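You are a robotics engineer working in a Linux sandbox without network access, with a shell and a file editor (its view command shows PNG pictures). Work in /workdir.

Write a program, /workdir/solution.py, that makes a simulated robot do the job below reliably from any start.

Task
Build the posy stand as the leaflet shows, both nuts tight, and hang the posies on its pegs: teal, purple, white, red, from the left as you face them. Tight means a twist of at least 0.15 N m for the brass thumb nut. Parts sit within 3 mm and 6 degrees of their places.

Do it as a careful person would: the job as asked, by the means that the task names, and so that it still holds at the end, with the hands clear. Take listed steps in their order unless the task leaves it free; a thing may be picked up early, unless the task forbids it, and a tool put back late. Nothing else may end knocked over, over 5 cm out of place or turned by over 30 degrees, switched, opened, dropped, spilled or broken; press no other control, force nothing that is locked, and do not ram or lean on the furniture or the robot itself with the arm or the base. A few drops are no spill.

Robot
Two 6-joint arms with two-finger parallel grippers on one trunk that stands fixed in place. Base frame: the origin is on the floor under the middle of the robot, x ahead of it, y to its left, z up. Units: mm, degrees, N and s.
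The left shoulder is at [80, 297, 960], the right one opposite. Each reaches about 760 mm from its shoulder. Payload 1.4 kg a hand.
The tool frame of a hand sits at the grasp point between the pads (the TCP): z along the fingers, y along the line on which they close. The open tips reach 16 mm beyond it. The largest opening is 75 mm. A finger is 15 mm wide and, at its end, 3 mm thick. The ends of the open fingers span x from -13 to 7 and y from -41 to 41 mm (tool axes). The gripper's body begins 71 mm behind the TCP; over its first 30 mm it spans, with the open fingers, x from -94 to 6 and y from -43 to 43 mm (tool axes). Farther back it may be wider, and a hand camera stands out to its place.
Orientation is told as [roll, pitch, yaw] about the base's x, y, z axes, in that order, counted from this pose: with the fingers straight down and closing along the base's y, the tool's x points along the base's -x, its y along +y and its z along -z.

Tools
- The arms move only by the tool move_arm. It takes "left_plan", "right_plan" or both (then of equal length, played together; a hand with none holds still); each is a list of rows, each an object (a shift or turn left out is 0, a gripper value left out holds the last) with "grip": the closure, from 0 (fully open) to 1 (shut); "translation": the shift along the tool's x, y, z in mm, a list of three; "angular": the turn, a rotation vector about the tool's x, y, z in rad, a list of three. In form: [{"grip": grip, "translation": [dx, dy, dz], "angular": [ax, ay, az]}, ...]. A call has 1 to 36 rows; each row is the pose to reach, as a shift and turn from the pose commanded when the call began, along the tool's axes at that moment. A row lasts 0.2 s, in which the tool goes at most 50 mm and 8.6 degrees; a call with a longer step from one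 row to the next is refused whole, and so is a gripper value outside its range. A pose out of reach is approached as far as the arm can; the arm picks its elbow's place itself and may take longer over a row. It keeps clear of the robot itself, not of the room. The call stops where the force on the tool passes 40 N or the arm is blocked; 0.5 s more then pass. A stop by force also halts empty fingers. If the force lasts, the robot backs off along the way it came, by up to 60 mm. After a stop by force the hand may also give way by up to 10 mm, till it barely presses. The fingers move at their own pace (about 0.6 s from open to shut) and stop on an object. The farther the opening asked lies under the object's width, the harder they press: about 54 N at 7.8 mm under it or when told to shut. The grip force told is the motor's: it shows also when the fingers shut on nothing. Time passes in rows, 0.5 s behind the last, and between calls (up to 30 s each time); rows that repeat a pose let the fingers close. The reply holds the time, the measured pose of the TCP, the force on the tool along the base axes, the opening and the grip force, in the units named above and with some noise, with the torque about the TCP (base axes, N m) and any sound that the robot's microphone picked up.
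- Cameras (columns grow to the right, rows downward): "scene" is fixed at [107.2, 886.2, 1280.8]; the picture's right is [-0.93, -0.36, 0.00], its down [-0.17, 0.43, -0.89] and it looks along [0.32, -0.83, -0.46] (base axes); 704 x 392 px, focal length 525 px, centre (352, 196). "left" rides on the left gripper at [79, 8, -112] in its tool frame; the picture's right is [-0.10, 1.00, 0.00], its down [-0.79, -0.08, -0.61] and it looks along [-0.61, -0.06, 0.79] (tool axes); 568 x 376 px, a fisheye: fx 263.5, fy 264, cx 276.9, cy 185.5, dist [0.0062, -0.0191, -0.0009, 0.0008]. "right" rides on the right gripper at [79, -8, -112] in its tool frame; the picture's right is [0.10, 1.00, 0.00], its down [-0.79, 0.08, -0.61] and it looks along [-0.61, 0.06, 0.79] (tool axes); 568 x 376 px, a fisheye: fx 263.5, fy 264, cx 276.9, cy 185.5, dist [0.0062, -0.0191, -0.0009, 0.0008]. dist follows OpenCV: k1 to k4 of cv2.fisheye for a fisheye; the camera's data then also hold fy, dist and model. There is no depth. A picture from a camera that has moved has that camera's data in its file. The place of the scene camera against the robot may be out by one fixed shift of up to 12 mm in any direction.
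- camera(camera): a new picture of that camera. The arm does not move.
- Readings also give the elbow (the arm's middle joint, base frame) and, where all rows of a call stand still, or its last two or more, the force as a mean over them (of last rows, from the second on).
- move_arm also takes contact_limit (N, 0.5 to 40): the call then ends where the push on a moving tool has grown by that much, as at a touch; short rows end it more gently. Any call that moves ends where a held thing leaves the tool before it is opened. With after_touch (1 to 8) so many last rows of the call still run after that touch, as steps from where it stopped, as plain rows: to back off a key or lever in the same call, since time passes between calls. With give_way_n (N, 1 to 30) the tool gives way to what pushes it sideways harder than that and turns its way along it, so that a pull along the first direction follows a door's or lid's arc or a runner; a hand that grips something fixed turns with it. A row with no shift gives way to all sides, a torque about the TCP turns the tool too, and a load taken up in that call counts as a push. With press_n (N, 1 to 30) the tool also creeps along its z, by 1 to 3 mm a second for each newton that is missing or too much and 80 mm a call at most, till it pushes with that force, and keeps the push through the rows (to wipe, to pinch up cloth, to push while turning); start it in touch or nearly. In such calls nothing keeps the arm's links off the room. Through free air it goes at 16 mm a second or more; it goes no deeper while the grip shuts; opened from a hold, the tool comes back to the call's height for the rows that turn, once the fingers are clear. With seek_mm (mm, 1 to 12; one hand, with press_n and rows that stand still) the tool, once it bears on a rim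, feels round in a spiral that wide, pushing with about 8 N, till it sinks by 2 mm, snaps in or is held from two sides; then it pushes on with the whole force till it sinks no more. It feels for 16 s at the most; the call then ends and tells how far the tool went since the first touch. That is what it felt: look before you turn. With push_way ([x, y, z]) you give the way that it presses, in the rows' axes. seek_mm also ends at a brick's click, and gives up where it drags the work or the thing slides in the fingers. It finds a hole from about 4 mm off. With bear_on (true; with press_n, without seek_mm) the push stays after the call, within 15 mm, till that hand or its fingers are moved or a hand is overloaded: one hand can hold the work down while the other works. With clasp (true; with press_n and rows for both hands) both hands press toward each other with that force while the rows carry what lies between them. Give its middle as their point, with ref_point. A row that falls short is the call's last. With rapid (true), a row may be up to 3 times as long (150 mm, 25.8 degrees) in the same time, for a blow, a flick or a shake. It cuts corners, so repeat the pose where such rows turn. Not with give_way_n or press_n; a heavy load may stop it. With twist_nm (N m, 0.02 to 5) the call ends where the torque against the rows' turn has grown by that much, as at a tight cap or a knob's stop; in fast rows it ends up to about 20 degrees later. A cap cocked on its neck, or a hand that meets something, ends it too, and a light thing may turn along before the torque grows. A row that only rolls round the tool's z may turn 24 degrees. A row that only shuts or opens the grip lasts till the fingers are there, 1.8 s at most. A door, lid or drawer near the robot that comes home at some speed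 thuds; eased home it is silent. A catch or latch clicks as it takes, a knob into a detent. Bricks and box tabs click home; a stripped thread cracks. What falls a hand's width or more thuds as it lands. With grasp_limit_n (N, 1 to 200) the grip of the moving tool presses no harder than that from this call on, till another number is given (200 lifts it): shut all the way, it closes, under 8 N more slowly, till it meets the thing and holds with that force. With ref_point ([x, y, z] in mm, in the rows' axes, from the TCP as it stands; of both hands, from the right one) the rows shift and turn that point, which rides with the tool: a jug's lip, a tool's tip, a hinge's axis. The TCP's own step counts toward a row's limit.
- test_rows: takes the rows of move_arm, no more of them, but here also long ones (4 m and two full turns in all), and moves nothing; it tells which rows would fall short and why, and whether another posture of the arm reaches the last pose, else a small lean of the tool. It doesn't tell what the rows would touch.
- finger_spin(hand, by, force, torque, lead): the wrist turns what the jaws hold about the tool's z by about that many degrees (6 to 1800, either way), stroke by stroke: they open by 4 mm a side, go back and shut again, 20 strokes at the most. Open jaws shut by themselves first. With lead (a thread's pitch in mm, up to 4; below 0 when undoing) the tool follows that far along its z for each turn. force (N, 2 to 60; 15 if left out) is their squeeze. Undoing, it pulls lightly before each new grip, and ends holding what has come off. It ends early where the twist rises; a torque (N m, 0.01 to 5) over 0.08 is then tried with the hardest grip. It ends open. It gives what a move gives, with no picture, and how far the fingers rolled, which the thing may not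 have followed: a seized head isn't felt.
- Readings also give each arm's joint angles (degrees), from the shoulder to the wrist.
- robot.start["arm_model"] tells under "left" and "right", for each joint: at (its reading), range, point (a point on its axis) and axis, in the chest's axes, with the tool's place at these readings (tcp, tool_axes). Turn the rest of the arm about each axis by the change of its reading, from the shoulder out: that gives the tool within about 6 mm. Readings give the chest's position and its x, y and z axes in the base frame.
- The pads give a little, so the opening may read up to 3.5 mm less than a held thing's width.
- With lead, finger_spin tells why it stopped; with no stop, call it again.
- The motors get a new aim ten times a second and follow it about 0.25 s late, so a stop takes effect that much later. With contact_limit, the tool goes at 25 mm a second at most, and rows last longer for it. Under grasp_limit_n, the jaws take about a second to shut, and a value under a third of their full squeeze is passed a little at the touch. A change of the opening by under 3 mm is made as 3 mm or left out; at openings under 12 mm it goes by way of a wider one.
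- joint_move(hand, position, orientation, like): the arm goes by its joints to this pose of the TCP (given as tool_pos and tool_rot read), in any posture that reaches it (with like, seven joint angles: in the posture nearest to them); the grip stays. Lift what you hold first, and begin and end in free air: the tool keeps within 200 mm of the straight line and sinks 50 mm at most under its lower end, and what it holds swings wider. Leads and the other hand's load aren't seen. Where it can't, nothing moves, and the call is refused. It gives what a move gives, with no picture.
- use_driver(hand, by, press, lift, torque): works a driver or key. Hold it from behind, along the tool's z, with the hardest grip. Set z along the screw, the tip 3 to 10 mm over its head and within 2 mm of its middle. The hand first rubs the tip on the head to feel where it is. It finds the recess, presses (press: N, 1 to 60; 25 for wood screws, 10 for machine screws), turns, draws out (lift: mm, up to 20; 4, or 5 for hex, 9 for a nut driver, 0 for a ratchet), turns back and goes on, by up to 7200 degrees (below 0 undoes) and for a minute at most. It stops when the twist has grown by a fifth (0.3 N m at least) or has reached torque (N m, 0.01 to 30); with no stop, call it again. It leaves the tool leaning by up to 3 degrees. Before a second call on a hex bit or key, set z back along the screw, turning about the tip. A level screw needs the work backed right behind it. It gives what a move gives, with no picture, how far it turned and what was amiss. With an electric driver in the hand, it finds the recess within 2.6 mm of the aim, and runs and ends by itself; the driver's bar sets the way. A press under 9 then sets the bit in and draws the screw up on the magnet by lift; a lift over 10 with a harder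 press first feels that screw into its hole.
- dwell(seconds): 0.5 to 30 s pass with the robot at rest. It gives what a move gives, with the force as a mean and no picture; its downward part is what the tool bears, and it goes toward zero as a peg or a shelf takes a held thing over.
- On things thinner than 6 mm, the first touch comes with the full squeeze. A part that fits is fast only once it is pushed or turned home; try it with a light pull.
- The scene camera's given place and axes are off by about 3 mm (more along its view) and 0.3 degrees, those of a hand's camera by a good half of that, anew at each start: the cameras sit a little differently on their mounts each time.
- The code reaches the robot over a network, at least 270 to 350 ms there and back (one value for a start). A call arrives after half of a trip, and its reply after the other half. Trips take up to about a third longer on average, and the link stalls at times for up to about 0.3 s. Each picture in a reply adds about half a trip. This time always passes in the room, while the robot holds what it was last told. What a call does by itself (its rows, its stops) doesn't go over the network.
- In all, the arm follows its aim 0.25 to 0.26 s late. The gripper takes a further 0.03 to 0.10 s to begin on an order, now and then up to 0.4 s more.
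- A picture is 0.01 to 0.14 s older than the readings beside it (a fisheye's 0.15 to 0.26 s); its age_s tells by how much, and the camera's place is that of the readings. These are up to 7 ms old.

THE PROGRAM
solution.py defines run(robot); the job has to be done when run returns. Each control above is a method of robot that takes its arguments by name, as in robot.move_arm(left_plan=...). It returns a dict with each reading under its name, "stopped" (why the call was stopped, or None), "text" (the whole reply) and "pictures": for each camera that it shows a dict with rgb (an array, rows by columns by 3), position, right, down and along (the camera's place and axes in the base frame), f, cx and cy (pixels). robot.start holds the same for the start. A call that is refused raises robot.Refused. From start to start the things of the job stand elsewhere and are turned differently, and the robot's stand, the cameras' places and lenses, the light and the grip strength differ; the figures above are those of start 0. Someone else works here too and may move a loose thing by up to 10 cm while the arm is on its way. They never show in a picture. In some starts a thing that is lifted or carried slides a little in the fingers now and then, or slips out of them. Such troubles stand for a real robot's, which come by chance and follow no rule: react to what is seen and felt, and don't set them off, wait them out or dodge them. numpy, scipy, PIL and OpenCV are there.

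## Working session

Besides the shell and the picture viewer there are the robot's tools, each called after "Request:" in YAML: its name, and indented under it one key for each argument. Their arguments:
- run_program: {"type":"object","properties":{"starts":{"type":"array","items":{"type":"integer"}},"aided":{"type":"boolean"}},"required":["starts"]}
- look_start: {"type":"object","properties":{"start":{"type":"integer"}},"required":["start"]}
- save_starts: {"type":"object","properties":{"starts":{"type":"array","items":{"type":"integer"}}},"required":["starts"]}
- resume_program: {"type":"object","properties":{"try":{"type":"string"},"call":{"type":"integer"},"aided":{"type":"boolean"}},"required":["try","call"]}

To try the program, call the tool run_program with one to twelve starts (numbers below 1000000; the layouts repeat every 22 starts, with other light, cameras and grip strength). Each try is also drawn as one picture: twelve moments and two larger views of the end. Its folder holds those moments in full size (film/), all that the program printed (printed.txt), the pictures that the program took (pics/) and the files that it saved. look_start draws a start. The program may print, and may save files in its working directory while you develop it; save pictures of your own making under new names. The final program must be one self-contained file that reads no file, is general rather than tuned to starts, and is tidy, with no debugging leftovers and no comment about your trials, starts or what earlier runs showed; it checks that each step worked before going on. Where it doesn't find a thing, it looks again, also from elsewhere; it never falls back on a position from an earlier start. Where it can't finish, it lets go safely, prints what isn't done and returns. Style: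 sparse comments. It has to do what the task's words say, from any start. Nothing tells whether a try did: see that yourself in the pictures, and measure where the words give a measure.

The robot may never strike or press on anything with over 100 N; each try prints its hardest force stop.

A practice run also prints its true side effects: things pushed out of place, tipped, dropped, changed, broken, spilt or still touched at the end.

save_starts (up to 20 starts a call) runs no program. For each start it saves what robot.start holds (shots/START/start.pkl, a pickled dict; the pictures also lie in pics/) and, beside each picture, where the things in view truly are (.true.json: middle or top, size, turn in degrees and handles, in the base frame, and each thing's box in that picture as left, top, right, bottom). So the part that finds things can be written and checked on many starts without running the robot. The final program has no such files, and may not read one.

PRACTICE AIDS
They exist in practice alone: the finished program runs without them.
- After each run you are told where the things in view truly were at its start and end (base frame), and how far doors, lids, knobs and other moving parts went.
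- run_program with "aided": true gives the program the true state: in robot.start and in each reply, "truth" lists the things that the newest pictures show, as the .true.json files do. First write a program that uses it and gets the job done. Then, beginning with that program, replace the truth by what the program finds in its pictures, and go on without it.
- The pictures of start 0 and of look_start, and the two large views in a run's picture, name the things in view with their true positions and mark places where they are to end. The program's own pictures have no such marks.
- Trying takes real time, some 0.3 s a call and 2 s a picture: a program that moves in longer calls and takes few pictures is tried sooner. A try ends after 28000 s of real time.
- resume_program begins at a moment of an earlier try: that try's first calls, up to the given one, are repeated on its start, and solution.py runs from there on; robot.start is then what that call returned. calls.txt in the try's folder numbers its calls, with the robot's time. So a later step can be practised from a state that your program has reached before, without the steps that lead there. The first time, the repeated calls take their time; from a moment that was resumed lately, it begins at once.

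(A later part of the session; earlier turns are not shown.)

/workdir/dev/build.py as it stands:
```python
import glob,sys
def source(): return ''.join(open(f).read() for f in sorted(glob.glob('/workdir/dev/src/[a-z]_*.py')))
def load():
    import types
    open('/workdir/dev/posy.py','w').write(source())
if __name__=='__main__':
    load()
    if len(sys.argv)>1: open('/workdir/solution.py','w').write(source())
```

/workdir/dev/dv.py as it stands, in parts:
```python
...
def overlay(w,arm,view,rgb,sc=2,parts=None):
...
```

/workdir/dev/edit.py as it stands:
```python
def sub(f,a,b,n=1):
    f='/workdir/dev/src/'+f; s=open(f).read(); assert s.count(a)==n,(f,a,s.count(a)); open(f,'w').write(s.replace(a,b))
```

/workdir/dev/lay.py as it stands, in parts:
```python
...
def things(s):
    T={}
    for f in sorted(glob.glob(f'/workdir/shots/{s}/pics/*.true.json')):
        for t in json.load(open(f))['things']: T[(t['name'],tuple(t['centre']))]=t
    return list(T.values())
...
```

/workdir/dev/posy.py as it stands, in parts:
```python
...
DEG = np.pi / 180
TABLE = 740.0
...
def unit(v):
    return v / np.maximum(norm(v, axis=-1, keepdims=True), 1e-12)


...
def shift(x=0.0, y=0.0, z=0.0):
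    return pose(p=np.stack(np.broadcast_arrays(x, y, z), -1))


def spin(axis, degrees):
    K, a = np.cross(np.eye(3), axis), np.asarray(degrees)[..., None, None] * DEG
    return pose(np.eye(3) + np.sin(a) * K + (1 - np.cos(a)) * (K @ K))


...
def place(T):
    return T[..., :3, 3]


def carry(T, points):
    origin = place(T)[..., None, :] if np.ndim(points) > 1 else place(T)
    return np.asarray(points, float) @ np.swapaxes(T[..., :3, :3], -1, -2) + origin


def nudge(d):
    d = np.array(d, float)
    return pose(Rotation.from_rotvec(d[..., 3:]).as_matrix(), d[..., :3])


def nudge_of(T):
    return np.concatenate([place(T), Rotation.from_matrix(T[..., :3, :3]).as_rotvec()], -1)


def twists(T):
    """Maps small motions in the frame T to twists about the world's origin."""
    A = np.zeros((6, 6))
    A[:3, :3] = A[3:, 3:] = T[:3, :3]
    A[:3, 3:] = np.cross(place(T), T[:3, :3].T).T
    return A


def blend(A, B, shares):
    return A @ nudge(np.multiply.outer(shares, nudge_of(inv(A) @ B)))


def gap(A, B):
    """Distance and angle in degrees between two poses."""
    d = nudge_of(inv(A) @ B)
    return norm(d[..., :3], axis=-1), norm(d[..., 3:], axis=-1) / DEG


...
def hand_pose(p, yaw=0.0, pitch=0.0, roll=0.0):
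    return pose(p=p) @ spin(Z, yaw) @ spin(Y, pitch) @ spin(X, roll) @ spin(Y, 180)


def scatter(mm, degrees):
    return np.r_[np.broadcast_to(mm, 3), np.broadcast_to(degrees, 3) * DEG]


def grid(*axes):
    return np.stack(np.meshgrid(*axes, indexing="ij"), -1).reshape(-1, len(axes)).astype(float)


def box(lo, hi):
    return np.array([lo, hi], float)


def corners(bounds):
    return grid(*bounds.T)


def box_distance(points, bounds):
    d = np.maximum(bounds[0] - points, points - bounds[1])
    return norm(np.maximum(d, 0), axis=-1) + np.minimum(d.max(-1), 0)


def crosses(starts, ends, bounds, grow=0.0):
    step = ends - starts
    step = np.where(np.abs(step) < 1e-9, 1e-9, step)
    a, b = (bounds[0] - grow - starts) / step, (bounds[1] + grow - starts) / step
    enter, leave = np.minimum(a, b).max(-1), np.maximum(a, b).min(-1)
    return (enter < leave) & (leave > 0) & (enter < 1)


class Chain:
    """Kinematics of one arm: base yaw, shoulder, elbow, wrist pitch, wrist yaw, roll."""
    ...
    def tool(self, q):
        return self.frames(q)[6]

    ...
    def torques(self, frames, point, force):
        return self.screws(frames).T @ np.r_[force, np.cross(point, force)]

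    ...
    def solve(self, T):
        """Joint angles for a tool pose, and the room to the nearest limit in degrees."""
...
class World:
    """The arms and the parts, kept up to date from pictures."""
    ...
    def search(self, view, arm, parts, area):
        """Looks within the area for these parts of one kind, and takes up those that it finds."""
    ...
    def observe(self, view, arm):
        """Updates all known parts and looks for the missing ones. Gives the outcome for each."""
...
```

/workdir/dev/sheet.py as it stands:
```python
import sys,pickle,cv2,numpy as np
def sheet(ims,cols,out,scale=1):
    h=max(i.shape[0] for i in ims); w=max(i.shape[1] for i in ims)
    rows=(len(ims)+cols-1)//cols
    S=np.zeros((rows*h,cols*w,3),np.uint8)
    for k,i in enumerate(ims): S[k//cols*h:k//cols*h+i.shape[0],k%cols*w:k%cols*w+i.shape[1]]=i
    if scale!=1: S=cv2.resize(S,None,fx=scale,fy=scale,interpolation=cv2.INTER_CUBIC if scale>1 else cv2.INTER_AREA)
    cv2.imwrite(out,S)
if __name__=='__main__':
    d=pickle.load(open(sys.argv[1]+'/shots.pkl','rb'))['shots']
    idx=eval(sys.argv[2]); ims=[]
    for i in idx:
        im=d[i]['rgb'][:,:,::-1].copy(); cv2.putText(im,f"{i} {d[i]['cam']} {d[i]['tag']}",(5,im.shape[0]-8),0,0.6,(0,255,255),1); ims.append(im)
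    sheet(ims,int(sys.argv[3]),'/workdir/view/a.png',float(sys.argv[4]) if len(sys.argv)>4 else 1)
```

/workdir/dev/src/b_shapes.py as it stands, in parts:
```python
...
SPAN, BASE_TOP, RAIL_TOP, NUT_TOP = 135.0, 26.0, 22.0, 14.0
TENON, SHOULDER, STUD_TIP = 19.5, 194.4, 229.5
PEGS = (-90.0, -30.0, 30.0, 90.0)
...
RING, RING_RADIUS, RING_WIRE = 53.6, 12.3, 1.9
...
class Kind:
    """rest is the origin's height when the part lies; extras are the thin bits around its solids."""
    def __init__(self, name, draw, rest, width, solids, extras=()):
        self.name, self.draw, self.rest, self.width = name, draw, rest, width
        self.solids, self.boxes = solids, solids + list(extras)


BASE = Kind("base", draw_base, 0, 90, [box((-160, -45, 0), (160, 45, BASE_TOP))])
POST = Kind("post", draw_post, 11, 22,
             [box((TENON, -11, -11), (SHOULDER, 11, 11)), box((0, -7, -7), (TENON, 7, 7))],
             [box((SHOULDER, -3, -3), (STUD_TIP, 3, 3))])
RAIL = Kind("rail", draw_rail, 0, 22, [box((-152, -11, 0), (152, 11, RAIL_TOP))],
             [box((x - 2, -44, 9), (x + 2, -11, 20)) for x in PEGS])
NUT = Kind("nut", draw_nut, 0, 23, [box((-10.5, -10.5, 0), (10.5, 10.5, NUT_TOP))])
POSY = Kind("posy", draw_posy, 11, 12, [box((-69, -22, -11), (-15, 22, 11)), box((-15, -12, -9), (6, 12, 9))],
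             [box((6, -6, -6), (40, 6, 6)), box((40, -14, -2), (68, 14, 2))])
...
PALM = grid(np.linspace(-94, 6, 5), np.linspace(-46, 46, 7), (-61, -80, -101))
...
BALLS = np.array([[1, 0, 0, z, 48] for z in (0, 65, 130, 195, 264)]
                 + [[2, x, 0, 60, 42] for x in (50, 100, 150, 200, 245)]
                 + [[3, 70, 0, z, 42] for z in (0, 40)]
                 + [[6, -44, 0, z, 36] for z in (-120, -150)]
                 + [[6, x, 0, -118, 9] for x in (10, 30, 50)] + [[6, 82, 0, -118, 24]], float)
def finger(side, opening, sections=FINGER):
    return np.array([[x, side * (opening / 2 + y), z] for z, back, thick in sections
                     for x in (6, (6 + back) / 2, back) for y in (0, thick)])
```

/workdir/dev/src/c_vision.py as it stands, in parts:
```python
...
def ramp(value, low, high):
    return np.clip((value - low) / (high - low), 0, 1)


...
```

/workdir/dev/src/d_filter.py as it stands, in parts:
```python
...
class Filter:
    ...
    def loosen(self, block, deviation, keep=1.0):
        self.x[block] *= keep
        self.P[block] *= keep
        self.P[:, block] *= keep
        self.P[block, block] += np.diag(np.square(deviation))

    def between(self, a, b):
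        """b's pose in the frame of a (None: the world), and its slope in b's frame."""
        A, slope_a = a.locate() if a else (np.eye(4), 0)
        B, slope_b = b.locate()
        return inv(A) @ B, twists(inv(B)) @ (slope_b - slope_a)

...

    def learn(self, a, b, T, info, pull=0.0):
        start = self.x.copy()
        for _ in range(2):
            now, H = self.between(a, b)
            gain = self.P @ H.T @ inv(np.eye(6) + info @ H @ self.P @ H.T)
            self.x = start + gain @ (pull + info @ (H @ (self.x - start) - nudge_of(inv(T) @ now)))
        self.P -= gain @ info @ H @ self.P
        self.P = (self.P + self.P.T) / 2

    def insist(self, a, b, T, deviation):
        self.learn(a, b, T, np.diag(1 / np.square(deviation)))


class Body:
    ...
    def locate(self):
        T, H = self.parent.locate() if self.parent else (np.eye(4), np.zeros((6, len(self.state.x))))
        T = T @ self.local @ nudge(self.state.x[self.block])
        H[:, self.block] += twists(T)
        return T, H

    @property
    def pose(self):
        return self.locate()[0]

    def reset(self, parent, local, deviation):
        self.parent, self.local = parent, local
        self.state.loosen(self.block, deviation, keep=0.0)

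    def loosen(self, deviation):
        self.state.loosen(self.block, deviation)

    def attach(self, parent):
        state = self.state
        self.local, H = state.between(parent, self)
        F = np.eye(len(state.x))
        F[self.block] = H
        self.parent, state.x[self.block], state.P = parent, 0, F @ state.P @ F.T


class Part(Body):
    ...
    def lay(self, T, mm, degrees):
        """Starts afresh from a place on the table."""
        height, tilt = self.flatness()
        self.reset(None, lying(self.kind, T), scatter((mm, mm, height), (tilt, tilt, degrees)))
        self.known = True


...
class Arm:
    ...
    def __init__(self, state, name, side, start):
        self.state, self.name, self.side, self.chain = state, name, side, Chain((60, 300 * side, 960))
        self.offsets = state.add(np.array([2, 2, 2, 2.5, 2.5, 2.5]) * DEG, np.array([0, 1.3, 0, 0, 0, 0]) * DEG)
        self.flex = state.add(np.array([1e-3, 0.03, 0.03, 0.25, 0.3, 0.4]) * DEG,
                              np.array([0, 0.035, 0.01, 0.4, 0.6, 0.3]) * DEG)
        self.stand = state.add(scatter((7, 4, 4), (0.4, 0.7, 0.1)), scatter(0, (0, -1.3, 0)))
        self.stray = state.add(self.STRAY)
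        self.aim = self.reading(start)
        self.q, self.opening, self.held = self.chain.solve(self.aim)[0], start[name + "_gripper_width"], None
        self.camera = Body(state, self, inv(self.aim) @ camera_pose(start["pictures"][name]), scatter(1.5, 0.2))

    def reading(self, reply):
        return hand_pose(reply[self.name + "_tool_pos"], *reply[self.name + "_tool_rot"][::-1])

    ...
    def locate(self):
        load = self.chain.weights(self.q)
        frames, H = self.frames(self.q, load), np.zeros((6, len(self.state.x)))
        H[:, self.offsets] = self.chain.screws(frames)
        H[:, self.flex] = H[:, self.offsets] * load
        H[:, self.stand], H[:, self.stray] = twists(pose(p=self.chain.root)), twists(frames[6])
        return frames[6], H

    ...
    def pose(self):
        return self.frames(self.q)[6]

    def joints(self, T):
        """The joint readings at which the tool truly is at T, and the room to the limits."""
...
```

```bash
cd /workdir/dev; python3 - <<'E'
from edit import sub
sub('d_filter.py','''        self.P[block, block] += np.diag(np.square(deviation))
''','''        root = np.diag(deviation) if np.ndim(deviation) == 1 else deviation
        self.P[block, block] += root @ root.T
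''')
sub('d_filter.py','''
    def insist(self, a, b, T, deviation):
        self.learn(a, b, T, np.diag(1 / np.square(deviation)))
''','')
sub('d_filter.py','def learn(self, a, b, T, info, pull=0.0):','def learn(self, a, b, T, info, pull):')
sub('d_filter.py','''
    def attach(self, parent):
        state = self.state
        self.local, H = state.between(parent, self)
        F = np.eye(len(state.x))
        F[self.block] = H
        self.parent, state.x[self.block], state.P = parent, 0, F @ state.P @ F.T
''','''
    def rides_on(self, other):
        return self.parent is other or (isinstance(self.parent, Body) and self.parent.rides_on(other))
''')
sub('d_filter.py','''    def pose(self):
        return self.locate()[0]

    def reset''','''    def pose(self):
        return (self.parent.pose if self.parent else np.eye(4)) @ self.offset

    @property
    def offset(self):
        return self.local @ nudge(self.state.x[self.block])

    def reset''')
sub('d_filter.py','''        T = T @ self.local @ nudge(self.state.x[self.block])
''','''        T = T @ self.offset
''')
sub('d_filter.py','''        self.q, self.opening, self.held = self.chain.solve(self.aim)[0], start[name + "_gripper_width"], None
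''','''        self.q, self.opening, self.held = self.chain.solve(self.aim)[0], start[name + "_gripper_width"], None
        self.bias, self.force = np.zeros(6), np.zeros(3)
''')
sub('b_shapes.py','''        self.solids, self.boxes = solids, solids + list(extras)
''','''        self.solids, self.boxes = solids, solids + list(extras)
        self.cloud = np.vstack([grid(*(np.linspace(lo, hi, 2 + int((hi - lo) / 18)) for lo, hi in b.T))
                                for b in self.boxes])
''')
E
cat > src/f_motion.py <<'E'


# Motion

class Setback(Exception):
    """A step went wrong in a way that a fresh attempt may mend."""


def eased(path, tools, mm, degrees):
    """Spreads a path of joint angles over rows, starting and ending gently. Gives rows and shares."""
    distance, angle = gap(tools[:-1], tools[1:])
    cost = np.max([distance / mm, angle / degrees, np.abs(np.diff(path, axis=0)).max(1) / DEG / degrees], 0)
    length = np.r_[0, np.cumsum(cost + 1e-9)]
    t = np.linspace(0, 1, int(1.5 * length[-1]) + 3)[1:]
    shares = t * t * (3 - 2 * t)
    return np.stack([np.interp(shares * length[-1], length, joint) for joint in path.T], 1), shares


def through(*points):
    legs = [np.linspace(a, b, 2 + int(np.abs(b - a).max() / (2 * DEG)))[1:] for a, b in zip(points, points[1:])]
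    return np.vstack([points[0]] + legs)


class Rig:
    """Moves the arms on the estimate and keeps them off the things."""

    def __init__(self, robot):
        self.robot, self.world = robot, World(robot.start)
        self.rng = np.random.default_rng(1)
        self.walls = [box((-300, -700, 0), (160, 700, 895)), box((-300, -700, 0), (125, 700, 1300))]

    def obstacles(self, arm, skip=(), moved=None):
        moved = moved or {}
        out = [(np.eye(4), b) for b in self.walls]
        for part in self.world.parts:
            if part.known and part not in skip and not part.rides_on(arm):
                out += [(moved.get(part, part.pose), b) for b in part.kind.boxes]
        return out

    def body(self, arm, q, opening, load=None):
        """Points with radii that cover the arm, and its load, at each of these joint angles."""
        frames = arm.frames(q)
        hand = np.vstack([finger(-1, opening), finger(1, opening), PALM])
        radii = np.r_[np.zeros(len(hand) - len(PALM)), np.full(len(PALM), 3), BALLS[3:, 4]]
        balls = np.stack([carry(frames[int(b[0])], b[1:4]) for b in BALLS[3:]], -2)
        points = [carry(frames[6], hand), balls] + ([carry(frames[6], load)] if load is not None else [])
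        points = np.concatenate(points, -2)
        return points, np.pad(radii, (0, points.shape[-2] - len(radii)))

    def apart(self, points, radii, arm, q):
        """Clearance of such points from an arm at the joint angles q."""
        frames = arm.frames(q)
        balls = np.array([carry(frames[int(b[0])], b[1:4]) for b in BALLS])
        hand = carry(inv(frames[6]), points)
        gaps = [norm(points - ball, axis=-1) - r for ball, r in zip(balls, BALLS[:, 4])]
        wide = arm.opening / 2 + np.array([9, 25])
        gaps += [box_distance(hand, box((-30, -wide[0], -15), (7, wide[0], 16))),
                 box_distance(hand, box((-62, -wide[1], -68), (7, wide[1], -15))),
                 box_distance(hand, box((-94, -48, -101), (7, 48, -61)))]
        return (np.min(gaps, 0) - radii).min(-1)

    def clearance(self, arm, q, opening=None, load=None, obstacles=None, alone=False):
        points, radii = self.body(arm, q, arm.opening if opening is None else opening, load)
        least = (points[..., 2] - TABLE - radii).min(-1) + 2
        low, high = points.reshape(-1, 3).min(0) - 80, points.reshape(-1, 3).max(0) + 80
        for T, bounds in self.obstacles(arm) if obstacles is None else obstacles:
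            ends = carry(T, corners(bounds))
            if (ends.max(0) > low).all() and (ends.min(0) < high).all():
                least = np.minimum(least, (box_distance(carry(inv(T), points), bounds) - radii).min(-1))
        other = self.world.other(arm)
        return least if alone else np.minimum(least, self.apart(points, radii, other, other.q) - 8)

    def load_of(self, arm):
        return carry(arm.held.offset, arm.held.kind.cloud) if arm.held else None

    def route(self, arm, goal):
        """A free path in joint space: straight, or by way of one or two random postures."""
        load, obstacles = self.load_of(arm), self.obstacles(arm)
        ends = self.clearance(arm, np.array([arm.q, goal]), None, load, obstacles)
        best, most = None, -np.inf
        for attempt in range(160):
            stops = [arm.q, goal]
            for share in ((), (0.5,), (0.75, 0.25))[(attempt > 0) + (attempt > 40 and attempt % 2)]:
                T = arm.chain.tool(arm.q + share * (goal - arm.q))
                step = (0.3 + attempt / 100) * (self.rng.normal(0, 60, 3) + (-50, 25 * arm.side, 70))
                q, room = arm.chain.solve(pose(p=step) @ T @ nudge(self.rng.normal(0, 1, 6) * scatter(0, attempt / 8)))
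                stops[1:1] = [q] if room > 2 else []
            if attempt and len(stops) == 2:
                continue
            path = through(*stops)
            points = place(arm.chain.tool(path))
            near = [norm(points - points[i], axis=1) + 200 * norm(path - path[i], axis=1) for i in (0, -1)]
            wanted = np.minimum(22, np.minimum(ends[0] - 1.5 + 0.1 * near[0], ends[1] - 1.5 + 0.1 * near[1]))
            spare = (self.clearance(arm, path, None, load, obstacles) - wanted).min()
            if spare > most:
                best, most = path, spare
            if most > (0 if attempt < 60 else -8):
                return best
        raise Setback("no free way for the %s arm" % arm.name)

    def note(self, reply):
        for arm in self.world.arms:
            arm.follow(arm.reading(reply))
            arm.opening, arm.force = reply[arm.name + "_gripper_width"], np.array(reply[arm.name + "_contact_force"])

    def play(self, arm, path, grips=None, **options):
        """Commands these joint angles, one a row."""
        for first in range(0, len(path), 30):
            tools = arm.chain.tool(np.array(path[first:first + 30]))
            rows = [{"translation": d[:3].tolist(), "angular": d[3:].tolist()} for d in nudge_of(inv(arm.aim) @ tools)]
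            for row, grip in zip(rows, grips[first:] if grips else ()):
                row["grip"] = grip
            reply = self.robot.move_arm(**{arm.name + "_plan": rows}, **options)
            self.note(reply)
            arm.aim = arm.reading(reply) if reply["stopped"] else tools[-1]
            for holder in self.world.arms:
                if holder.held and not grips and holder.opening < holder.held.kind.width - 6:
                    part, holder.held = holder.held, None
                    part.lay(part.pose, 40, 30)
                    part.known = False
                    raise Setback("the %s slipped out" % part.name)
            if reply["stopped"]:
                raise Setback(reply["stopped"])

    def command(self, arm):
        return arm.chain.solve(arm.aim)[0]

    def follow(self, arm, path, mm, degrees, lead=None):
        """Runs along a path that starts where the arm is; the command ends this far ahead of its end."""
        rows, shares = eased(path, arm.chain.tool(path), mm, degrees)
        start, end = self.command(arm) - arm.q, arm.bias if lead is None else lead
        rows = rows + start + np.outer(shares, end - start)
        self.play(arm, np.vstack([rows, rows[-1:]]))

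    def reach(self, arm, T):
        q, room = arm.joints(T)
        if room.min() < -1:
            raise Setback("out of the %s arm's reach" % arm.name)
        return q

    def travel(self, arm, T):
        goal = self.reach(arm, T)
        self.follow(arm, self.route(arm, goal), *((26, 4.5) if arm.held else (36, 5.5)))
        arm.bias += 0.25 * np.clip(goal - arm.q, -2 * DEG, 2 * DEG)

    def line(self, arm, T, mm=14.0, lead=None):
        self.follow(arm, self.reach(arm, blend(arm.pose, T, np.linspace(0, 1, 12))), mm, 3, lead)

    def settle(self, arm, T, within, point=(0, 0, 0), tries=6, height=0.5):
        """Works against the joints' friction until this point of the tool is where it should be."""
        for attempt in range(tries + 1):
            error = (carry(T, point) - carry(arm.pose, point)) * (1, 1, height)
            if attempt == tries or (norm(error) < within and gap(arm.pose, T)[1] < 0.7 + within):
                return norm(error) < within
            lead = self.command(arm) - arm.q + 0.8 * (self.reach(arm, T) - arm.q)
            self.play(arm, [arm.q + np.clip(lead, -4 * DEG, 4 * DEG)] * 2)

    def lead_for(self, arm, point, force):
        """How far the soft joints must be commanded past their place to push with this force."""
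        return arm.bias + arm.chain.torques(arm.frames(arm.q), point, force) / Chain.STIFFNESS

    def grip(self, arm, opening, limit=200):
        closure = float(np.clip(1 - opening / 75, 0, 1))
        self.play(arm, [self.command(arm)] * 2, [closure] * 2, grasp_limit_n=limit)

    def look(self, arm):
        view = self.world.view(arm, self.robot.camera(camera=arm.name)["pictures"][arm.name])
        return view, self.world.observe(view, arm)

    def park(self, arm):
        T = hand_pose((270, 390 * arm.side, 1010), 20 * arm.side, -10)
        if gap(arm.pose, T)[0] > 30:
            self.travel(arm, T)

    def viewpoint(self, arm, target, prefer, distance=(150, 230), avoid=(), skip=()):
        """A tool pose from which the camera sees the target; prefer rates the directions toward the camera."""
        count, rng, other = 3000, self.rng, self.world.other(arm)
        toward = np.arctan2(*(target - arm.chain.root)[1::-1]) / DEG
        R = hand_pose((0, 0, 0), toward + rng.uniform(-70, 70, count), rng.uniform(-80, 10, count),
                      rng.uniform(-35, 35, count))
        side, up = rng.uniform(-0.65, 0.65, count), rng.uniform(0.1, 0.5, count)
        ray = unit(np.c_[np.tan(side), -np.tan(up), np.ones(count)])
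        far = rng.uniform(*distance, count)
        seen_at = carry(arm.camera.offset, ray * far[:, None])
        tools = pose(p=target - np.einsum("nij,nj->ni", R[:, :3, :3], seen_at)) @ R
        q, room = arm.joints(tools)
        eyes = carry(tools, place(arm.camera.offset))
        merit = (prefer(unit(eyes - target)) - far / 400 + np.minimum(room, 12) / 30
                 - 0.5 * ramp(np.hypot(0.55 * side, up), 0.36, 0.22) - 0.08 * norm(q - arm.q, axis=1))
        order = [i for i in np.argsort(-merit) if room[i] > 3][:240]
        obstacles, hiding = self.obstacles(arm), self.obstacles(arm, skip)
        for first in range(0, len(order), 30):
            chosen = np.array(order[first:first + 30])
            free = self.clearance(arm, q[chosen], None, self.load_of(arm), obstacles) > 22
            for busy in avoid:
                free &= self.apart(*self.body(arm, q[chosen], arm.opening), other, busy) > 30
            sight = target + (eyes[chosen] - target)[:, None] * np.linspace(0.2, 1, 12)[:, None]
            free &= self.apart(sight, 0, other, avoid[-1] if len(avoid) else other.q) > 4
            for T, bounds in hiding:
                free &= ~crosses(carry(inv(T), sight[:, 0]), carry(inv(T), sight[:, -1]), bounds, 3)
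            if free.any():
                return tools[chosen[free][0]]
        return None
E
cat > src/g_handling.py <<'E'


# Picking and placing

HOVER = 45.0


def holds(kind, places, yaws, pitches, tip=3.5):
    """Tool poses in the frame of a lying part, with the fingertips this high over the table."""
    x, yaw, pitch = grid(places, yaws, pitches).T
    R = hand_pose((0, 0, 0), yaw, pitch)
    pad, lowest = carry(R, (-1, 0, 8)), carry(R, [(6, 0, 16), (-8, 0, 16)])[..., 2].min(1)
    return shift(x - pad[:, 0], -pad[:, 1], tip - kind.rest - lowest) @ R


def any_holds(kind):
    places = {"post": (50, 80, 110, 140), "rail": (0, -60, 60), "nut": (0,), "posy": (24,)}[kind.name]
    return holds(kind, places, range(0, 360, 30 if kind is NUT else 180), (10, 0, -10, -20, -30, -40, -50))


def raised(T, heights):
    """Each of the poses T at each of these heights above it."""
    return shift(z=np.array(heights, float)) @ T[..., None, :, :]


class Handler(Rig):
    """Finds, picks up and moves the parts."""

    def __init__(self, robot):
        super().__init__(robot)
        self.ground = None

    def survey(self):
        world = self.world
        for arm in world.arms:
            self.grip(arm, 0)
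            self.park(arm)
        views = [((340, 170, 1040), -20, -20, 0), ((400, 110, 1000), -35, -25, 15), ((330, 120, 930), 25, -25, -10),
                 ((400, 120, 900), -80, -10, 0), ((400, 150, 920), -20, -55, -15), ((330, 200, 890), -35, 8, 0)]
        for arm in world.arms:
            for (x, y, z), yaw, pitch, roll in views:
                self.travel(arm, hand_pose((x, y * arm.side, z), yaw * arm.side, pitch, roll * arm.side))
                self.look(arm)
            self.park(arm)
        for part in world.parts:
            self.find(part)
        ends = np.vstack([carry(p.pose, p.kind.cloud) for p in world.parts])
        back = carry(world.base.pose, BASE.cloud)[:, 0].max()
        self.ground = box((ends[:, 0].min() - 5, ends[:, 1].min()), (back + 5, ends[:, 1].max() + 35))
        # The leaflet leans back behind the base.
        self.walls.append(box((back + 80, world.base.pose[1, 3] - 330, 800), (1200, 1200, 1020)))

    def find(self, part):
        """Looks for a part that is missing: near its last place first, then all over the table."""
        world = self.world
        for attempt in range(12):
            if part.known:
                return
            last = place(part.pose) if part.pose[2, 3] > 0 else None
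            spot = last[:2] + self.rng.normal(0, 12 * attempt, 2) if last is not None and attempt < 5 else \
                self.rng.uniform((280, -250), (620, 350))
            arms = sorted(world.arms, key=lambda a: (a.held is not None, (spot[1] * a.side < 0) != (attempt % 3 == 2)))
            if not arms[0].held:
                self.grip(arms[0], 0)
            T = self.viewpoint(arms[0], np.r_[spot, TABLE], lambda v: v[:, 2] + 0.3 * self.rng.random(len(v)), (260, 380))
            if T is not None:
                self.travel(arms[0], T)
                self.look(arms[0])
        if not part.known:
            raise Setback("can't find the " + part.name)

    def rate(self, arm, tools, opening, load=None, obstacles=None, least=1.5):
        """For series of tool poses: the worst margin of reach and clearance, below 0 where there is none."""
        q, room = arm.joints(tools)
        merit = np.minimum(room.min(-1) - 3, 12) / 12
        for i in np.flatnonzero(merit > 0):
            clear = self.clearance(arm, q[i], opening, None if load is None else load[i], obstacles, True).min()
            merit[i] = min(merit[i], (clear - least) / 4 + 0.25 * (clear > least))
        return merit

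    def rate_pick(self, arm, part, T, grasps):
        obstacles = self.obstacles(arm, [part])
        return self.rate(arm, raised(T @ grasps, (0, 20, HOVER)), part.kind.width + 9, None, obstacles)

    def spots(self, part, keep_clear=()):
        """Free places on the table for a part."""
        count, kind = 2500, part.kind
        xy = self.rng.uniform(*self.ground, (count, 2))
        poses = shift(*xy.T, TABLE + kind.rest) @ spin(Z, self.rng.uniform(-180, 180, count))
        flat = np.unique(kind.cloud * (1, 1, 0), axis=0)
        points = carry(poses, flat) * (1, 1, 0) + (0, 0, TABLE + 12)
        inside = box_distance(points[..., :2], self.ground).max(1) < 0
        poses, points, room = poses[inside], points[inside], np.full(inside.sum(), 40.0)
        for T, bounds in self.obstacles(None, [part]) + list(keep_clear):
            room = np.minimum(room, box_distance(carry(inv(T), points), bounds).min(1))
        return poses[room > 16], room[room > 16]

    def transfer(self, part, T):
        """The best arm and hold to take a part from where it lies to T, with its merit."""
        grasps, options = any_holds(part.kind), []
        middle = np.mean(part.kind.solids[0], 0) * (part.kind is not POSY)
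        cost = norm((place(grasps) - middle)[:, :2], axis=1) / 300 + 0.3 * np.abs(grasps[:, 2, 2] + 0.97)
        for arm in self.world.arms:
            rooms = [arm.joints(raised(U @ grasps, (0, HOVER)))[1].min(1) for U in (part.pose, T)]
            rough = np.minimum(np.minimum(*rooms) - 3, 12) / 12
            for i in [i for i in np.argsort(cost - rough) if rough[i] > 0][:8]:
                merit = min(self.rate_pick(arm, part, U, grasps[i:i + 1])[0] for U in (part.pose, T))
                options += [(merit - cost[i], arm, grasps[i])] if merit > 0 else []
        return max(options, key=lambda o: o[0], default=None)

    def relocate(self, part, options=(), keep_clear=()):
        """Moves a part to a free place where one of the options (merit, arm, hold) can take it, or toward one."""
        poses, room = self.spots(part, keep_clear)
        distance, angle = gap(part.pose, poses)
        merit = room / 60 - distance / 700 - angle / 300 * (part.kind is not NUT)
        ready = np.full(len(poses), -1.0 if options else 0.5)
        for worth, arm, G in options:
            reach = np.minimum(arm.joints(raised(poses @ G, (0, HOVER)))[1].min(1) - 6, 12) / 12
            ready = np.maximum(ready, np.where(reach > 0, reach + worth, -1))
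        plans, wish = [], None
        for i in [i for i in np.argsort(-merit - ready) if ready[i] > 0][:40]:
            use = max((m + worth for worth, arm, G in options
                       for m in self.rate_pick(arm, part, poses[i], G[None]) if m > 0.2), default=-1 if options else 0)
            if use >= 0:
                wish, way = poses[i] if wish is None else wish, self.transfer(part, poses[i])
                plans += [(merit[i] + use + way[0], poses[i], *way[1:])] if way else []
            if len(plans) > 3:
                break
        if not plans and wish is not None:
            left, turn = gap(wish, poses)
            for i in np.argsort(np.maximum(left / 300 + turn / 120, distance / 300 + angle / 120) + poses[:, 0, 3] / 300)[:25]:
                way = None if plans else self.transfer(part, poses[i])
                plans += [(0, poses[i], *way[1:])] if way else []
        if not plans:
            raise Setback("no place for the " + part.name)
        _, T, arm, G = max(plans, key=lambda p: p[0])
        self.pick(arm, part, G)
        self.put_down(arm, T)

    def fetch(self, part, options):
        """Takes a part up in one of the ways (merit, arm, hold) that suit its use. Gives the way taken."""
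        for _ in range(4):
            self.find(part)
            merits = [self.rate_pick(arm, part, part.pose, G[None])[0] for _, arm, G in options]
            usable = [(merit + option[0], i) for i, (merit, option) in enumerate(zip(merits, options)) if merit > 0]
            if usable:
                _, arm, G = options[max(usable)[1]]
                self.pick(arm, part, G)
                return arm, G
            self.relocate(part, sorted(options, key=lambda o: -o[0])[:10])
        raise Setback("can't get at the " + part.name)

    def make_way(self, arm, tools):
        """Parks the other arm if it is near any of these poses."""
        other = self.world.other(arm)
        points, radii = self.body(arm, through(arm.q, *self.reach(arm, tools)), 40, self.load_of(arm))
        if self.apart(points, radii, other, other.q).min() < 50:
            self.park(other)

    def confirm(self, arm, part):
        """Measures a lying part from close by; if it isn't there, looks for it anew."""
        part.loosen(scatter((2.5, 2.5, 0), (0, 0, 2)))
        view, seen = self.look(arm)
        if seen[part] is False:
            part.known = False
            self.world.search(view, arm, [part], place(part.pose)[:2] + box((-130, -130), (130, 130)))
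            raise Setback("the %s isn't where it was" % part.name)

    def pick(self, arm, part, G):
        width = part.kind.width
        self.make_way(arm, raised(part.pose @ G, (HOVER, 0)))
        q = self.reach(arm, raised(part.pose @ G, (0, 20)))
        opening = next(width + extra for extra in (22, 16, 12, 9) if extra == 9 or self.clearance(
            arm, q, width + extra, None, self.obstacles(arm, [part]), True).min() > min(extra / 4, 5))
        self.grip(arm, max(opening, 45))
        self.travel(arm, shift(z=HOVER) @ part.pose @ G)
        self.confirm(arm, part)
        self.grip(arm, opening)
        self.line(arm, shift(z=28) @ part.pose @ G)
        self.settle(arm, shift(z=28) @ part.pose @ G, 1.2, height=0.2, tries=3)
        self.line(arm, shift(z=1) @ part.pose @ G, 8)
        self.settle(arm, part.pose @ G, 0.9, height=0.8, tries=4)
        self.grip(arm, 0)
        if abs(arm.opening - width + 1) > 3.5:
            self.grip(arm, opening)
            self.line(arm, shift(z=HOVER) @ arm.pose)
            part.known = False
            raise Setback("missed the " + part.name)
        self.seize(arm, part, G)
        self.line(arm, shift(z=HOVER) @ arm.pose, 10)

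    def seize(self, arm, part, G):
        """The pads centre and square the part; it stays as it lay along them."""
        d = nudge_of(inv(arm.pose) @ part.pose @ G) * (1, 0, 1, 0, 1, 0)
        local = nudge(d) @ inv(G)
        play = scatter((1.5, 0.4, 1.5), (0.6, 1.5, 0.6) if part.kind in (POST, RAIL) else (3, 3, 3))
        part.reset(arm, local, twists(inv(local)) * play)
        arm.held = part

    def check_hold(self, arm, *watchers):
        """Measures anew how the part lies in the fingers, as it may have slid."""
        part = arm.held
        part.loosen(twists(inv(part.offset)) * scatter((2, 0.05, 2), (0.1, 3, 0.1)))
        return [self.look(eye)[1][part] for eye in (arm,) + watchers]

    def put_down(self, arm, T):
        part = arm.held
        self.make_way(arm, raised(T @ inv(part.offset), (HOVER, 0)))
        self.travel(arm, shift(z=HOVER) @ T @ inv(part.offset))
        self.check_hold(arm)
        self.line(arm, shift(z=8) @ T @ inv(part.offset))
        self.line(arm, shift(z=-2) @ T @ inv(part.offset), 4)
        self.let_go(arm, part.kind.width + 12)
        part.lay(part.pose, 2, 2)
        self.line(arm, shift(z=HOVER) @ arm.pose)

    def let_go(self, arm, opening):
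        arm.held = None
        self.grip(arm, opening)
E
python3 - <<'E'
from edit import sub
sub('f_motion.py','if part.known and part not in skip and not part.rides_on(arm):','if part.known and part not in skip and not (arm and part.rides_on(arm)):')
sub('f_motion.py','''    def obstacles(self, arm, skip=(), moved=None):
        moved = moved or {}
''','''    def obstacles(self, arm, skip=()):
''')
sub('f_motion.py','out += [(moved.get(part, part.pose), b) for b in part.kind.boxes]','''T = part.pose
                out += [(T, b) for b in part.kind.boxes]''')
E
python3 build.py; cat > t9.py <<'E'
from dv import *
S=pickle.load(open('../shots/3/start.pkl','rb')); w=World(S)
def best(T,G,hs): # T (...,4,4)
    r=[]
    for a in w.arms:
        tools=raised(T[:,None]@G[None],hs); q,room=a.chain.solve(tools); r.append(room.min(-1))
    return np.array(r)
railG=holds(RAIL,(0,),(0,180),(0,-10,-20,-30,-40))
posyG=holds(POSY,(24,),(0,),(10,20,30))
for yaw in (-90,-70):
  print('yaw',yaw)
  for x in (400,430,460,490,520):
    line=''
    for y in (0,50,100,150,200):
        B=shift(x,y,TABLE)@spin(Z,yaw)
        r=best((B@shift(z=201))[None],railG,(0,50))[:,0].max(0).reshape(2,5).max(0); rt=next((10*i for i,v in enumerate(r) if v>8),99)
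        nt=[]
        for s in(-1,1):
            G=holds(NUT,(0,),range(0,360,10),(-20,-30,-40,-50))
            r=best((B@shift(135*s,0,223))[None],G,(0,30))[:,0].reshape(2,36,4)
            n=(r>6).sum(1).max(0)*10; nt.append('/'.join(str(k) for k in n[1:3]))
        P=B@shift(np.array(PEGS),-27.5,201+14-8)@spin(Z,-90)@spin(Y,-90)@shift(-RING)
        r=np.minimum(best(P,posyG,(0,)),best(shift(-45*np.cos((yaw+90)*DEG),-45*np.sin((yaw+90)*DEG))@P,posyG,(0,)))
        line+=f' | {rt:2d} {nt[0]:>7s} {nt[1]:>7s} R{r[1,:,1].min():3.0f} L{r[0,:,1].min():3.0f}'
    print(x,line)
E
python3 t9.py
```

```text
yaw -90
400  | 30 150/150 150/150 R-73 L-73 | 30 150/150 140/150 R-90 L-66 | 20 150/150 130/140 R-107 L-67 | 20 150/150 130/130 R-125 L-67 | 30 160/160 140/140 R-144 L-67
430  | 30 140/140 140/140 R-85 L-85 | 30 150/150 130/150 R-101 L-70 | 30 150/150 120/140 R-117 L-67 | 30 150/150 120/130 R-135 L-67 | 99 150/160 130/140 R-154 L-67
460  | 40 130/140 130/140 R-97 L-97 | 40 140/140 120/140 R-112 L-83 | 40 140/150 100/130 R-128 L-70 | 40 140/150  80/120 R-146 L-67 | 99 140/140 110/130 R-163 L-67
490  | 99 120/130 120/130 R-109 L-109 | 99 120/140 100/130 R-124 L-96 | 99 130/140  60/110 R-139 L-83 | 99 130/140  30/100 R-156 L-73 | 99 140/140  90/120 R-174 L-67
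520  | 99  90/130  90/130 R-121 L-121 | 99 110/130  60/100 R-136 L-108 | 99 120/130    0/90 R-151 L-97 | 99 120/130    0/70 R-167 L-87 | 99 120/140  20/100 R-184 L-78
yaw -70
400  | 20 150/150 140/140 R-72 L-66 | 20 160/150 130/130 R-90 L-62 | 20 160/160 120/140 R-109 L-64 | 20 160/160 110/130 R-129 L-63 | 20 160/160 130/130 R-149 L-65
430  | 30 150/150 120/140 R-83 L-79 | 20 150/150 110/130 R-101 L-67 | 20 160/150  80/120 R-119 L-65 | 20 160/160  70/120 R-138 L-65 | 20 160/160 110/130 R-158 L-66
460  | 40 140/150 110/130 R-94 L-92 | 30 150/150  70/120 R-111 L-80 | 30 150/150    0/90 R-129 L-69 | 20 160/150    0/90 R-147 L-66 | 20 160/160  70/110 R-167 L-66
490  | 40 140/140  50/110 R-106 L-105 | 40 140/150    0/80 R-122 L-93 | 30 150/150    0/70 R-139 L-83 | 30 140/150    0/50 R-157 L-75 | 30 140/150    0/80 R-176 L-68
520  | 99 130/140    0/80 R-117 L-118 | 40 130/140    0/60 R-133 L-107 | 40 130/150     0/0 R-150 L-97 | 40 140/140     0/0 R-167 L-89 | 40 140/140    0/60 R-186 L-82
```

```bash
cd /workdir/dev; sed -i 's/@spin(Z,-90)@spin(Y,-90)@shift(-RING)/@spin(Z,90)@spin(Y,-90)@shift(-RING)/; s/for yaw in (-90,-70)/for yaw in (-90,-75,-105)/' t9.py; python3 t9.py
```

```text
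yaw -90
400  | 30 150/150 150/150 R 24 L 24 | 30 150/150 140/150 R 23 L 15 | 20 150/150 130/140 R 22 L  7 | 20 150/150 130/130 R  1 L  2 | 30 160/160 140/140 R-24 L  0
430  | 30 140/140 140/140 R 26 L 26 | 30 150/150 130/150 R 25 L 17 | 30 150/150 120/140 R 23 L 10 | 30 150/150 120/130 R -1 L  6 | 99 150/160 130/140 R-26 L  4
460  | 40 130/140 130/140 R 29 L 29 | 40 140/140 120/140 R 27 L 21 | 40 140/150 100/130 R 19 L 14 | 40 140/150  80/120 R -5 L 10 | 99 140/140 110/130 R-29 L  8
490  | 99 120/130 120/130 R 32 L 32 | 99 120/140 100/130 R 30 L 26 | 99 130/140  60/110 R 14 L 19 | 99 130/140  30/100 R -9 L 15 | 99 140/140  90/120 R-32 L 13
520  | 99  90/130  90/130 R 34 L 34 | 99 110/130  60/100 R 30 L 31 | 99 120/130    0/90 R  8 L 25 | 99 120/130    0/70 R-14 L 21 | 99 120/140  20/100 R-37 L 19
yaw -75
400  | 20 160/160 140/150 R 16 L 18 | 20 160/160 140/140 R 24 L 19 | 20 160/150 120/130 R 32 L 20 | 20 150/150 110/130 R 31 L 11 | 20 150/150 130/140 R 11 L  4
430  | 30 150/150 130/140 R 20 L 19 | 20 160/160 120/140 R 27 L 20 | 20 160/150  90/130 R 35 L 21 | 20 150/150  90/110 R 32 L 12 | 20 150/150 120/140 R  8 L  6
460  | 40 150/150 120/140 R 24 L 20 | 30 150/150  90/120 R 32 L 22 | 30 150/150  40/100 R 38 L 23 | 30 150/150  20/100 R 27 L 15 | 30 150/150  80/120 R  4 L  9
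490  | 40 130/140  80/120 R 30 L 22 | 40 140/150  30/100 R 37 L 23 | 30 140/140    0/80 R 41 L 26 | 30 140/150    0/70 R 22 L 19 | 30 150/150   10/90 R -1 L 14
520  | 99 120/140    0/90 R 35 L 19 | 99 130/140    0/70 R 42 L 25 | 40 140/140    0/40 R 38 L 28 | 40 130/140    0/20 R 16 L 24 | 40 130/150    0/70 R -6 L 19
yaw -105
400  | 20 140/150 160/160 R 18 L 16 | 30 140/150 150/150 R  2 L  9 | 40 140/150 140/140 R-24 L  5 | 99 150/150 140/150 R-49 L  4 | 99 150/150 150/150 R-75 L  2
430  | 30 130/140 150/150 R 19 L 20 | 40 130/150 140/150 R  3 L 13 | 40 140/140 140/140 R-23 L 10 | 99 140/150 140/140 R-49 L  8 | 99 140/150 150/150 R-74 L  6
460  | 40 120/140 150/150 R 20 L 24 | 40 130/130 140/140 R  3 L 18 | 99 130/140 130/130 R-23 L 15 | 99 130/140 120/130 R-49 L 12 | 99 130/140 130/140 R-74 L 10
490  | 40  80/120 130/140 R 22 L 30 | 99 110/130 120/140 R  1 L 24 | 99 120/130 110/130 R-24 L 21 | 99 120/130  90/130 R-49 L 18 | 99 110/130 120/140 R-75 L 16
520  | 99    0/90 120/140 R 19 L 35 | 99  50/110 100/130 R -4 L 30 | 99  70/110  60/110 R-27 L 27 | 99  80/120  50/110 R-52 L 24 | 99  80/110 100/120 R-77 L 21
```

```bash
cd /workdir/dev; cat > src/h_job.py <<'E'


# The job

def socket(side, quarter=0):
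    return shift(side * SPAN, 0, BASE_TOP - TENON) @ spin(Z, 90 * np.asarray(quarter)) @ spin(Y, -90)


class Job(Handler):

    def watch(self, arm, target, tools, elevation=35, skip=(), distance=(150, 230)):
        """Brings the other hand's camera to see the target from the side while this arm is at these poses."""
        other, tools = self.world.other(arm), np.array(tools)
        own = unit((carry(tools[-1], place(arm.camera.offset)) - target) * (1, 1, 0))

        def prefer(v):
            return -1.2 * np.abs(unit(v * (1, 1, 0)) @ own) ** 2 - np.abs(np.arcsin(v[:, 2]) / DEG - elevation) / 50

        T = self.viewpoint(other, target, prefer, distance, self.reach(arm, tools), skip)
        if T is None:
            return ()
        self.grip(other, 0)
        self.travel(other, T)
        return (other,)

    def post_options(self, post, side):
        world, options = self.world, []
        for arm, (x, pitch) in product(world.arms, product((62, 76, 90), (16, 21, 26))):
            G = holds(POST, [x], [0], [pitch])[0]
            tools = raised(world.base.pose @ socket(side, range(4)) @ G, (0, 25, 55))
            merit = self.rate(arm, tools, 40, None, self.obstacles(arm, [post]), 6).max()
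            options += [(merit - x / 150 + pitch / 60 + 0.3 * arm.side, arm, G)] if merit > 0 else []
        return options

    def over_socket(self, post, side):
        world, base = self.world, self.world.base
        arm, G = self.fetch(post, self.post_options(post, side))
        merits = arm.joints(raised(base.pose @ socket(side, range(4)) @ G, (0, 55)))[1].min(1)
        seat = socket(side, merits.argmax())

        def above(height):
            return shift(z=TENON + height) @ base.pose @ seat @ inv(post.offset)

        self.make_way(arm, np.array([above(35), above(0)]))
        self.travel(arm, above(35))
        watchers = self.watch(arm, carry(base.pose, (side * SPAN, 0, 45)), [above(35), above(-TENON), above(5)], skip=[post, base])
        self.check_hold(arm, *watchers)
        return arm, watchers, seat, above
E
cat > harness.py <<'E'
import sys,os,time,pickle,traceback
sys.path.insert(0,'/workdir/dev')
os.environ['OPENBLAS_NUM_THREADS']='1'
import posy
from dv import *
import dv
class Spy:
    def __init__(s,robot,n=0):
        s.r=robot; s.n=n; s.start=robot.start; s.Refused=robot.Refused; s.t=robot.start['t']; s.f=open('log.txt','a'); s.truth=[]
    def log(s,*a): print(f'[{s.n} {s.t:.0f}]',*a,file=s.f,flush=True)
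    def __getattr__(s,name):
        def f(**k):
            s.n+=1; r=getattr(s.r,name)(**k); s.t=r.get('t',s.t); s.last=r
            if r.get('truth'): s.truth=r['truth']
            if r.get('stopped'): s.log('STOPPED',r['stopped'])
            if 'sound' in r.get('text','') or 'heard' in r.get('text',''): s.log('SOUND',[l for l in r['text'].split('\n') if 'sound' in l or 'heard' in l])
            return r
        return f
S=None; J=None; MOT=[]
def log(*a): S.log(*a)
def say(*a): print(f'[{S.n} {S.t:.0f}]',*a,flush=True); S.log(*a)
def short(T): return str(np.r_[place(T),Rotation.from_matrix((T@spin(Y,180))[:3,:3]).as_euler('xyz',degrees=True)].round(1))
def instrument():
    R=posy.Rig; look=R.look; play=R.play
    def look2(self,arm):
        t=time.process_time(); before=pickle.dumps(self.world)
        view,seen=look(self,arm); pic=S.last['pictures'][arm.name]
        os.makedirs('looks',exist_ok=True)
        pickle.dump((before,arm.name,{k:v for k,v in pic.items() if k!='rgb'},cv2.imencode('.png',pic['rgb'])[1]),open(f'looks/{S.n}.pkl','wb'))
        log('look',arm.name,' '.join(f"{p.name}{'+' if r else '!'}"+(f'{p.edge.match:.2f}/{p.edge.firm:.2f}' if p.edge else '') for p,r in seen.items() if r is not None),f'{time.process_time()-t:.1f}s')
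        return view,seen
    def play2(self,arm,path,grips=None,**o):
        q0=arm.q.copy(); c0=self.command(arm)
        try: play(self,arm,path,grips,**o)
        finally:
            MOT.append((S.n,arm.name,q0,c0,np.array(path),arm.q.copy(),arm.held and arm.held.name))
            log('  play',arm.name,len(path),short(arm.pose),'lag',((self.command(arm)-arm.q)/DEG).round(2),'F',arm.force,'w',arm.opening)
    R.look=look2; R.play=play2
    for cls in (posy.Handler,posy.Job):
        for name,f in list(vars(cls).items()):
            if callable(f) and name not in ('__init__','rate','rate_pick','spots','transfer','make_way') and not isinstance(f,staticmethod):
                def wrap_(f,name):
                    def g(self,*a,**k):
                        log('>',name,*[x.name if hasattr(x,'name') else x for x in a if hasattr(x,'name') or isinstance(x,(int,float,str))])
                        try: return f(self,*a,**k)
                        except posy.Setback as e:
                            if not hasattr(e,'told'): e.told=1; say('SETBACK in',name,':',e)
                            raise
                    return g
                setattr(cls,name,wrap_(f,name))
def mark(job,tag,**extra):
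    r=job.robot; job.robot=None
    pickle.dump((S.n,job,extra),open(f'state_{tag}.pkl','wb')); job.robot=r; say('MARK',tag)
def begin(robot,state=None):
    global S,J
    instrument()
    if state:
        n,job,extra=pickle.load(open('/workdir/runs/'+state+'.pkl','rb')); S=Spy(robot,n); job.robot=S; job.extra=extra
    else: S=Spy(robot); job=posy.Job(S)
    J=job; return job
def end():
    pickle.dump(MOT,open('motion.pkl','wb')); say('END cpu',round(time.process_time()))
E
cat > looks.py <<'E'
# python3 looks.py RUN "n1 n2:part:zoom ..." cols
from dv import *
import sys
from sheet import sheet
def load(run,n):
    before,name,pic,png=pickle.load(open(f'/workdir/runs/{run}/looks/{n}.pkl','rb')); pic['rgb']=cv2.imdecode(png,1)
    w=pickle.loads(before); arm=getattr(w,name); return w,arm,pic
if __name__=='__main__':
    ims=[]
    for a in sys.argv[2].split():
        n,*z=a.split(':'); w,arm,pic=load(sys.argv[1],n); v=w.view(arm,pic); seen=w.observe(v,arm)
        if z:
            x,y,sc=map(int,z[:3]); im=overlay(w,arm,v,pic['rgb'],sc) if len(z)<4 else cv2.resize(pic['rgb'][:,:,::-1],None,fx=sc,fy=sc,interpolation=cv2.INTER_CUBIC)
            im=np.pad(im,((400,400),(500,500),(0,0)))[y*sc+400-282:y*sc+400+282,x*sc+500-426:x*sc+500+426].copy()
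        else: im=overlay(w,arm,v,pic['rgb'],1.5)
        cv2.putText(im,n+arm.name[0],(5,20),0,0.7,(0,255,255),2); ims.append(im)
    sheet(ims,int(sys.argv[3]) if len(sys.argv)>3 else 2,'/workdir/view/a.png')
E
python3 - <<'E'
from edit import sub
sub('b_shapes.py','''        self.cloud = np.vstack([grid(*(np.linspace(lo, hi, 2 + int((hi - lo) / 18)) for lo, hi in b.T))
                                for b in self.boxes])
''','''        self.cloud = np.vstack([grid(*(np.linspace(lo, hi, 2 + int((hi - lo) / 18)) for lo, hi in b.T))
                                for b in self.boxes])
''')
E
cat >> dv.py <<'E'
Kind.__reduce__=lambda s:s.name.upper()
E
python3 build.py; cat > ../solution.py <<'E'
import sys; sys.path.insert(0,'/workdir/dev')
from harness import *
import harness as H
def run(robot):
    job=begin(robot); w=job.world
    try:
        job.survey(); mark(job,'survey')
        side=int(np.sign(-w.base.pose[1,0])); post=min(w.posts,key=lambda p:p.pose[1,3])
        arm,watchers,seat,above=job.over_socket(post,side)
        def off(): return nudge_of(inv(w.base.pose@seat)@post.pose)/scatter(1,1)
        job.line(arm,above(4),8)
        for i in range(2):
            job.settle(arm,above(3),0.35,place(post.offset),height=0.3)
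            for e in (arm,)+watchers: job.look(e)
            say('off',off())
        mark(job,'over',side=side,seat=seat,post=post,arm=arm)
    finally: end()
E
```

```text
(no output)
```

Request:
run_program:
  starts: [4]

```text
start 4: the program ran to its end; ended at 197 s after 79 calls; force stops 0; side effects: ps post is still touched; picture: runs/009_start4/film.png
truly, at the start (base frame, mm): stand base middle [557.0, -4.0, 753.0], turned -80.0 degrees; square post middle [498.0, 206.0, 751.0], turned -94.0 degrees; square post middle [545.0, 306.0, 751.0], turned -97.0 degrees; peg rail middle [407.0, 8.0, 751.0], turned -88.0 degrees; teal posy middle [504.0, -319.0, 751.0], turned -97.0 degrees; purple posy middle [300.0, -302.0, 751.0], turned -90.0 degrees; white posy middle [284.0, -224.0, 751.0], turned -86.0 degrees; red posy middle [559.0, -227.0, 751.0], turned -76.0 degrees; brass thumb nut middle [312.0, -12.0, 747.0], turned -15.0 degrees; brass thumb nut middle [242.0, -68.0, 747.0], turned -104.0 degrees
truly, at the end (base frame, mm): stand base middle [557.0, -4.0, 753.0], turned -80.0 degrees; square post middle [578.0, -139.0, 881.0], turned -171.0 degrees; square post middle [545.0, 306.0, 751.0], turned -97.0 degrees; peg rail middle [407.0, 8.0, 751.0], turned -88.0 degrees; teal posy middle [504.0, -319.0, 751.0], turned -97.0 degrees; purple posy middle [300.0, -302.0, 751.0], turned -90.0 degrees; white posy middle [284.0, -224.0, 751.0], turned -86.0 degrees; red posy middle [559.0, -227.0, 751.0], turned -76.0 degrees; brass thumb nut middle [312.0, -12.0, 747.0], turned -15.0 degrees; brass thumb nut middle [242.0, -68.0, 747.0], turned -104.0 degrees; posy stand leaflet middle [823.0, -111.0, 873.0], turned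 -90.0 degrees
[32 102] MARK survey
[71 187] off [23.81 -1.34 -0.99  0.17  0.15  0.04]
[79 196] off [21.84 -1.45 -1.45  0.17  0.01  0.13]
[79 196] MARK over
[79 196] END cpu 32
```

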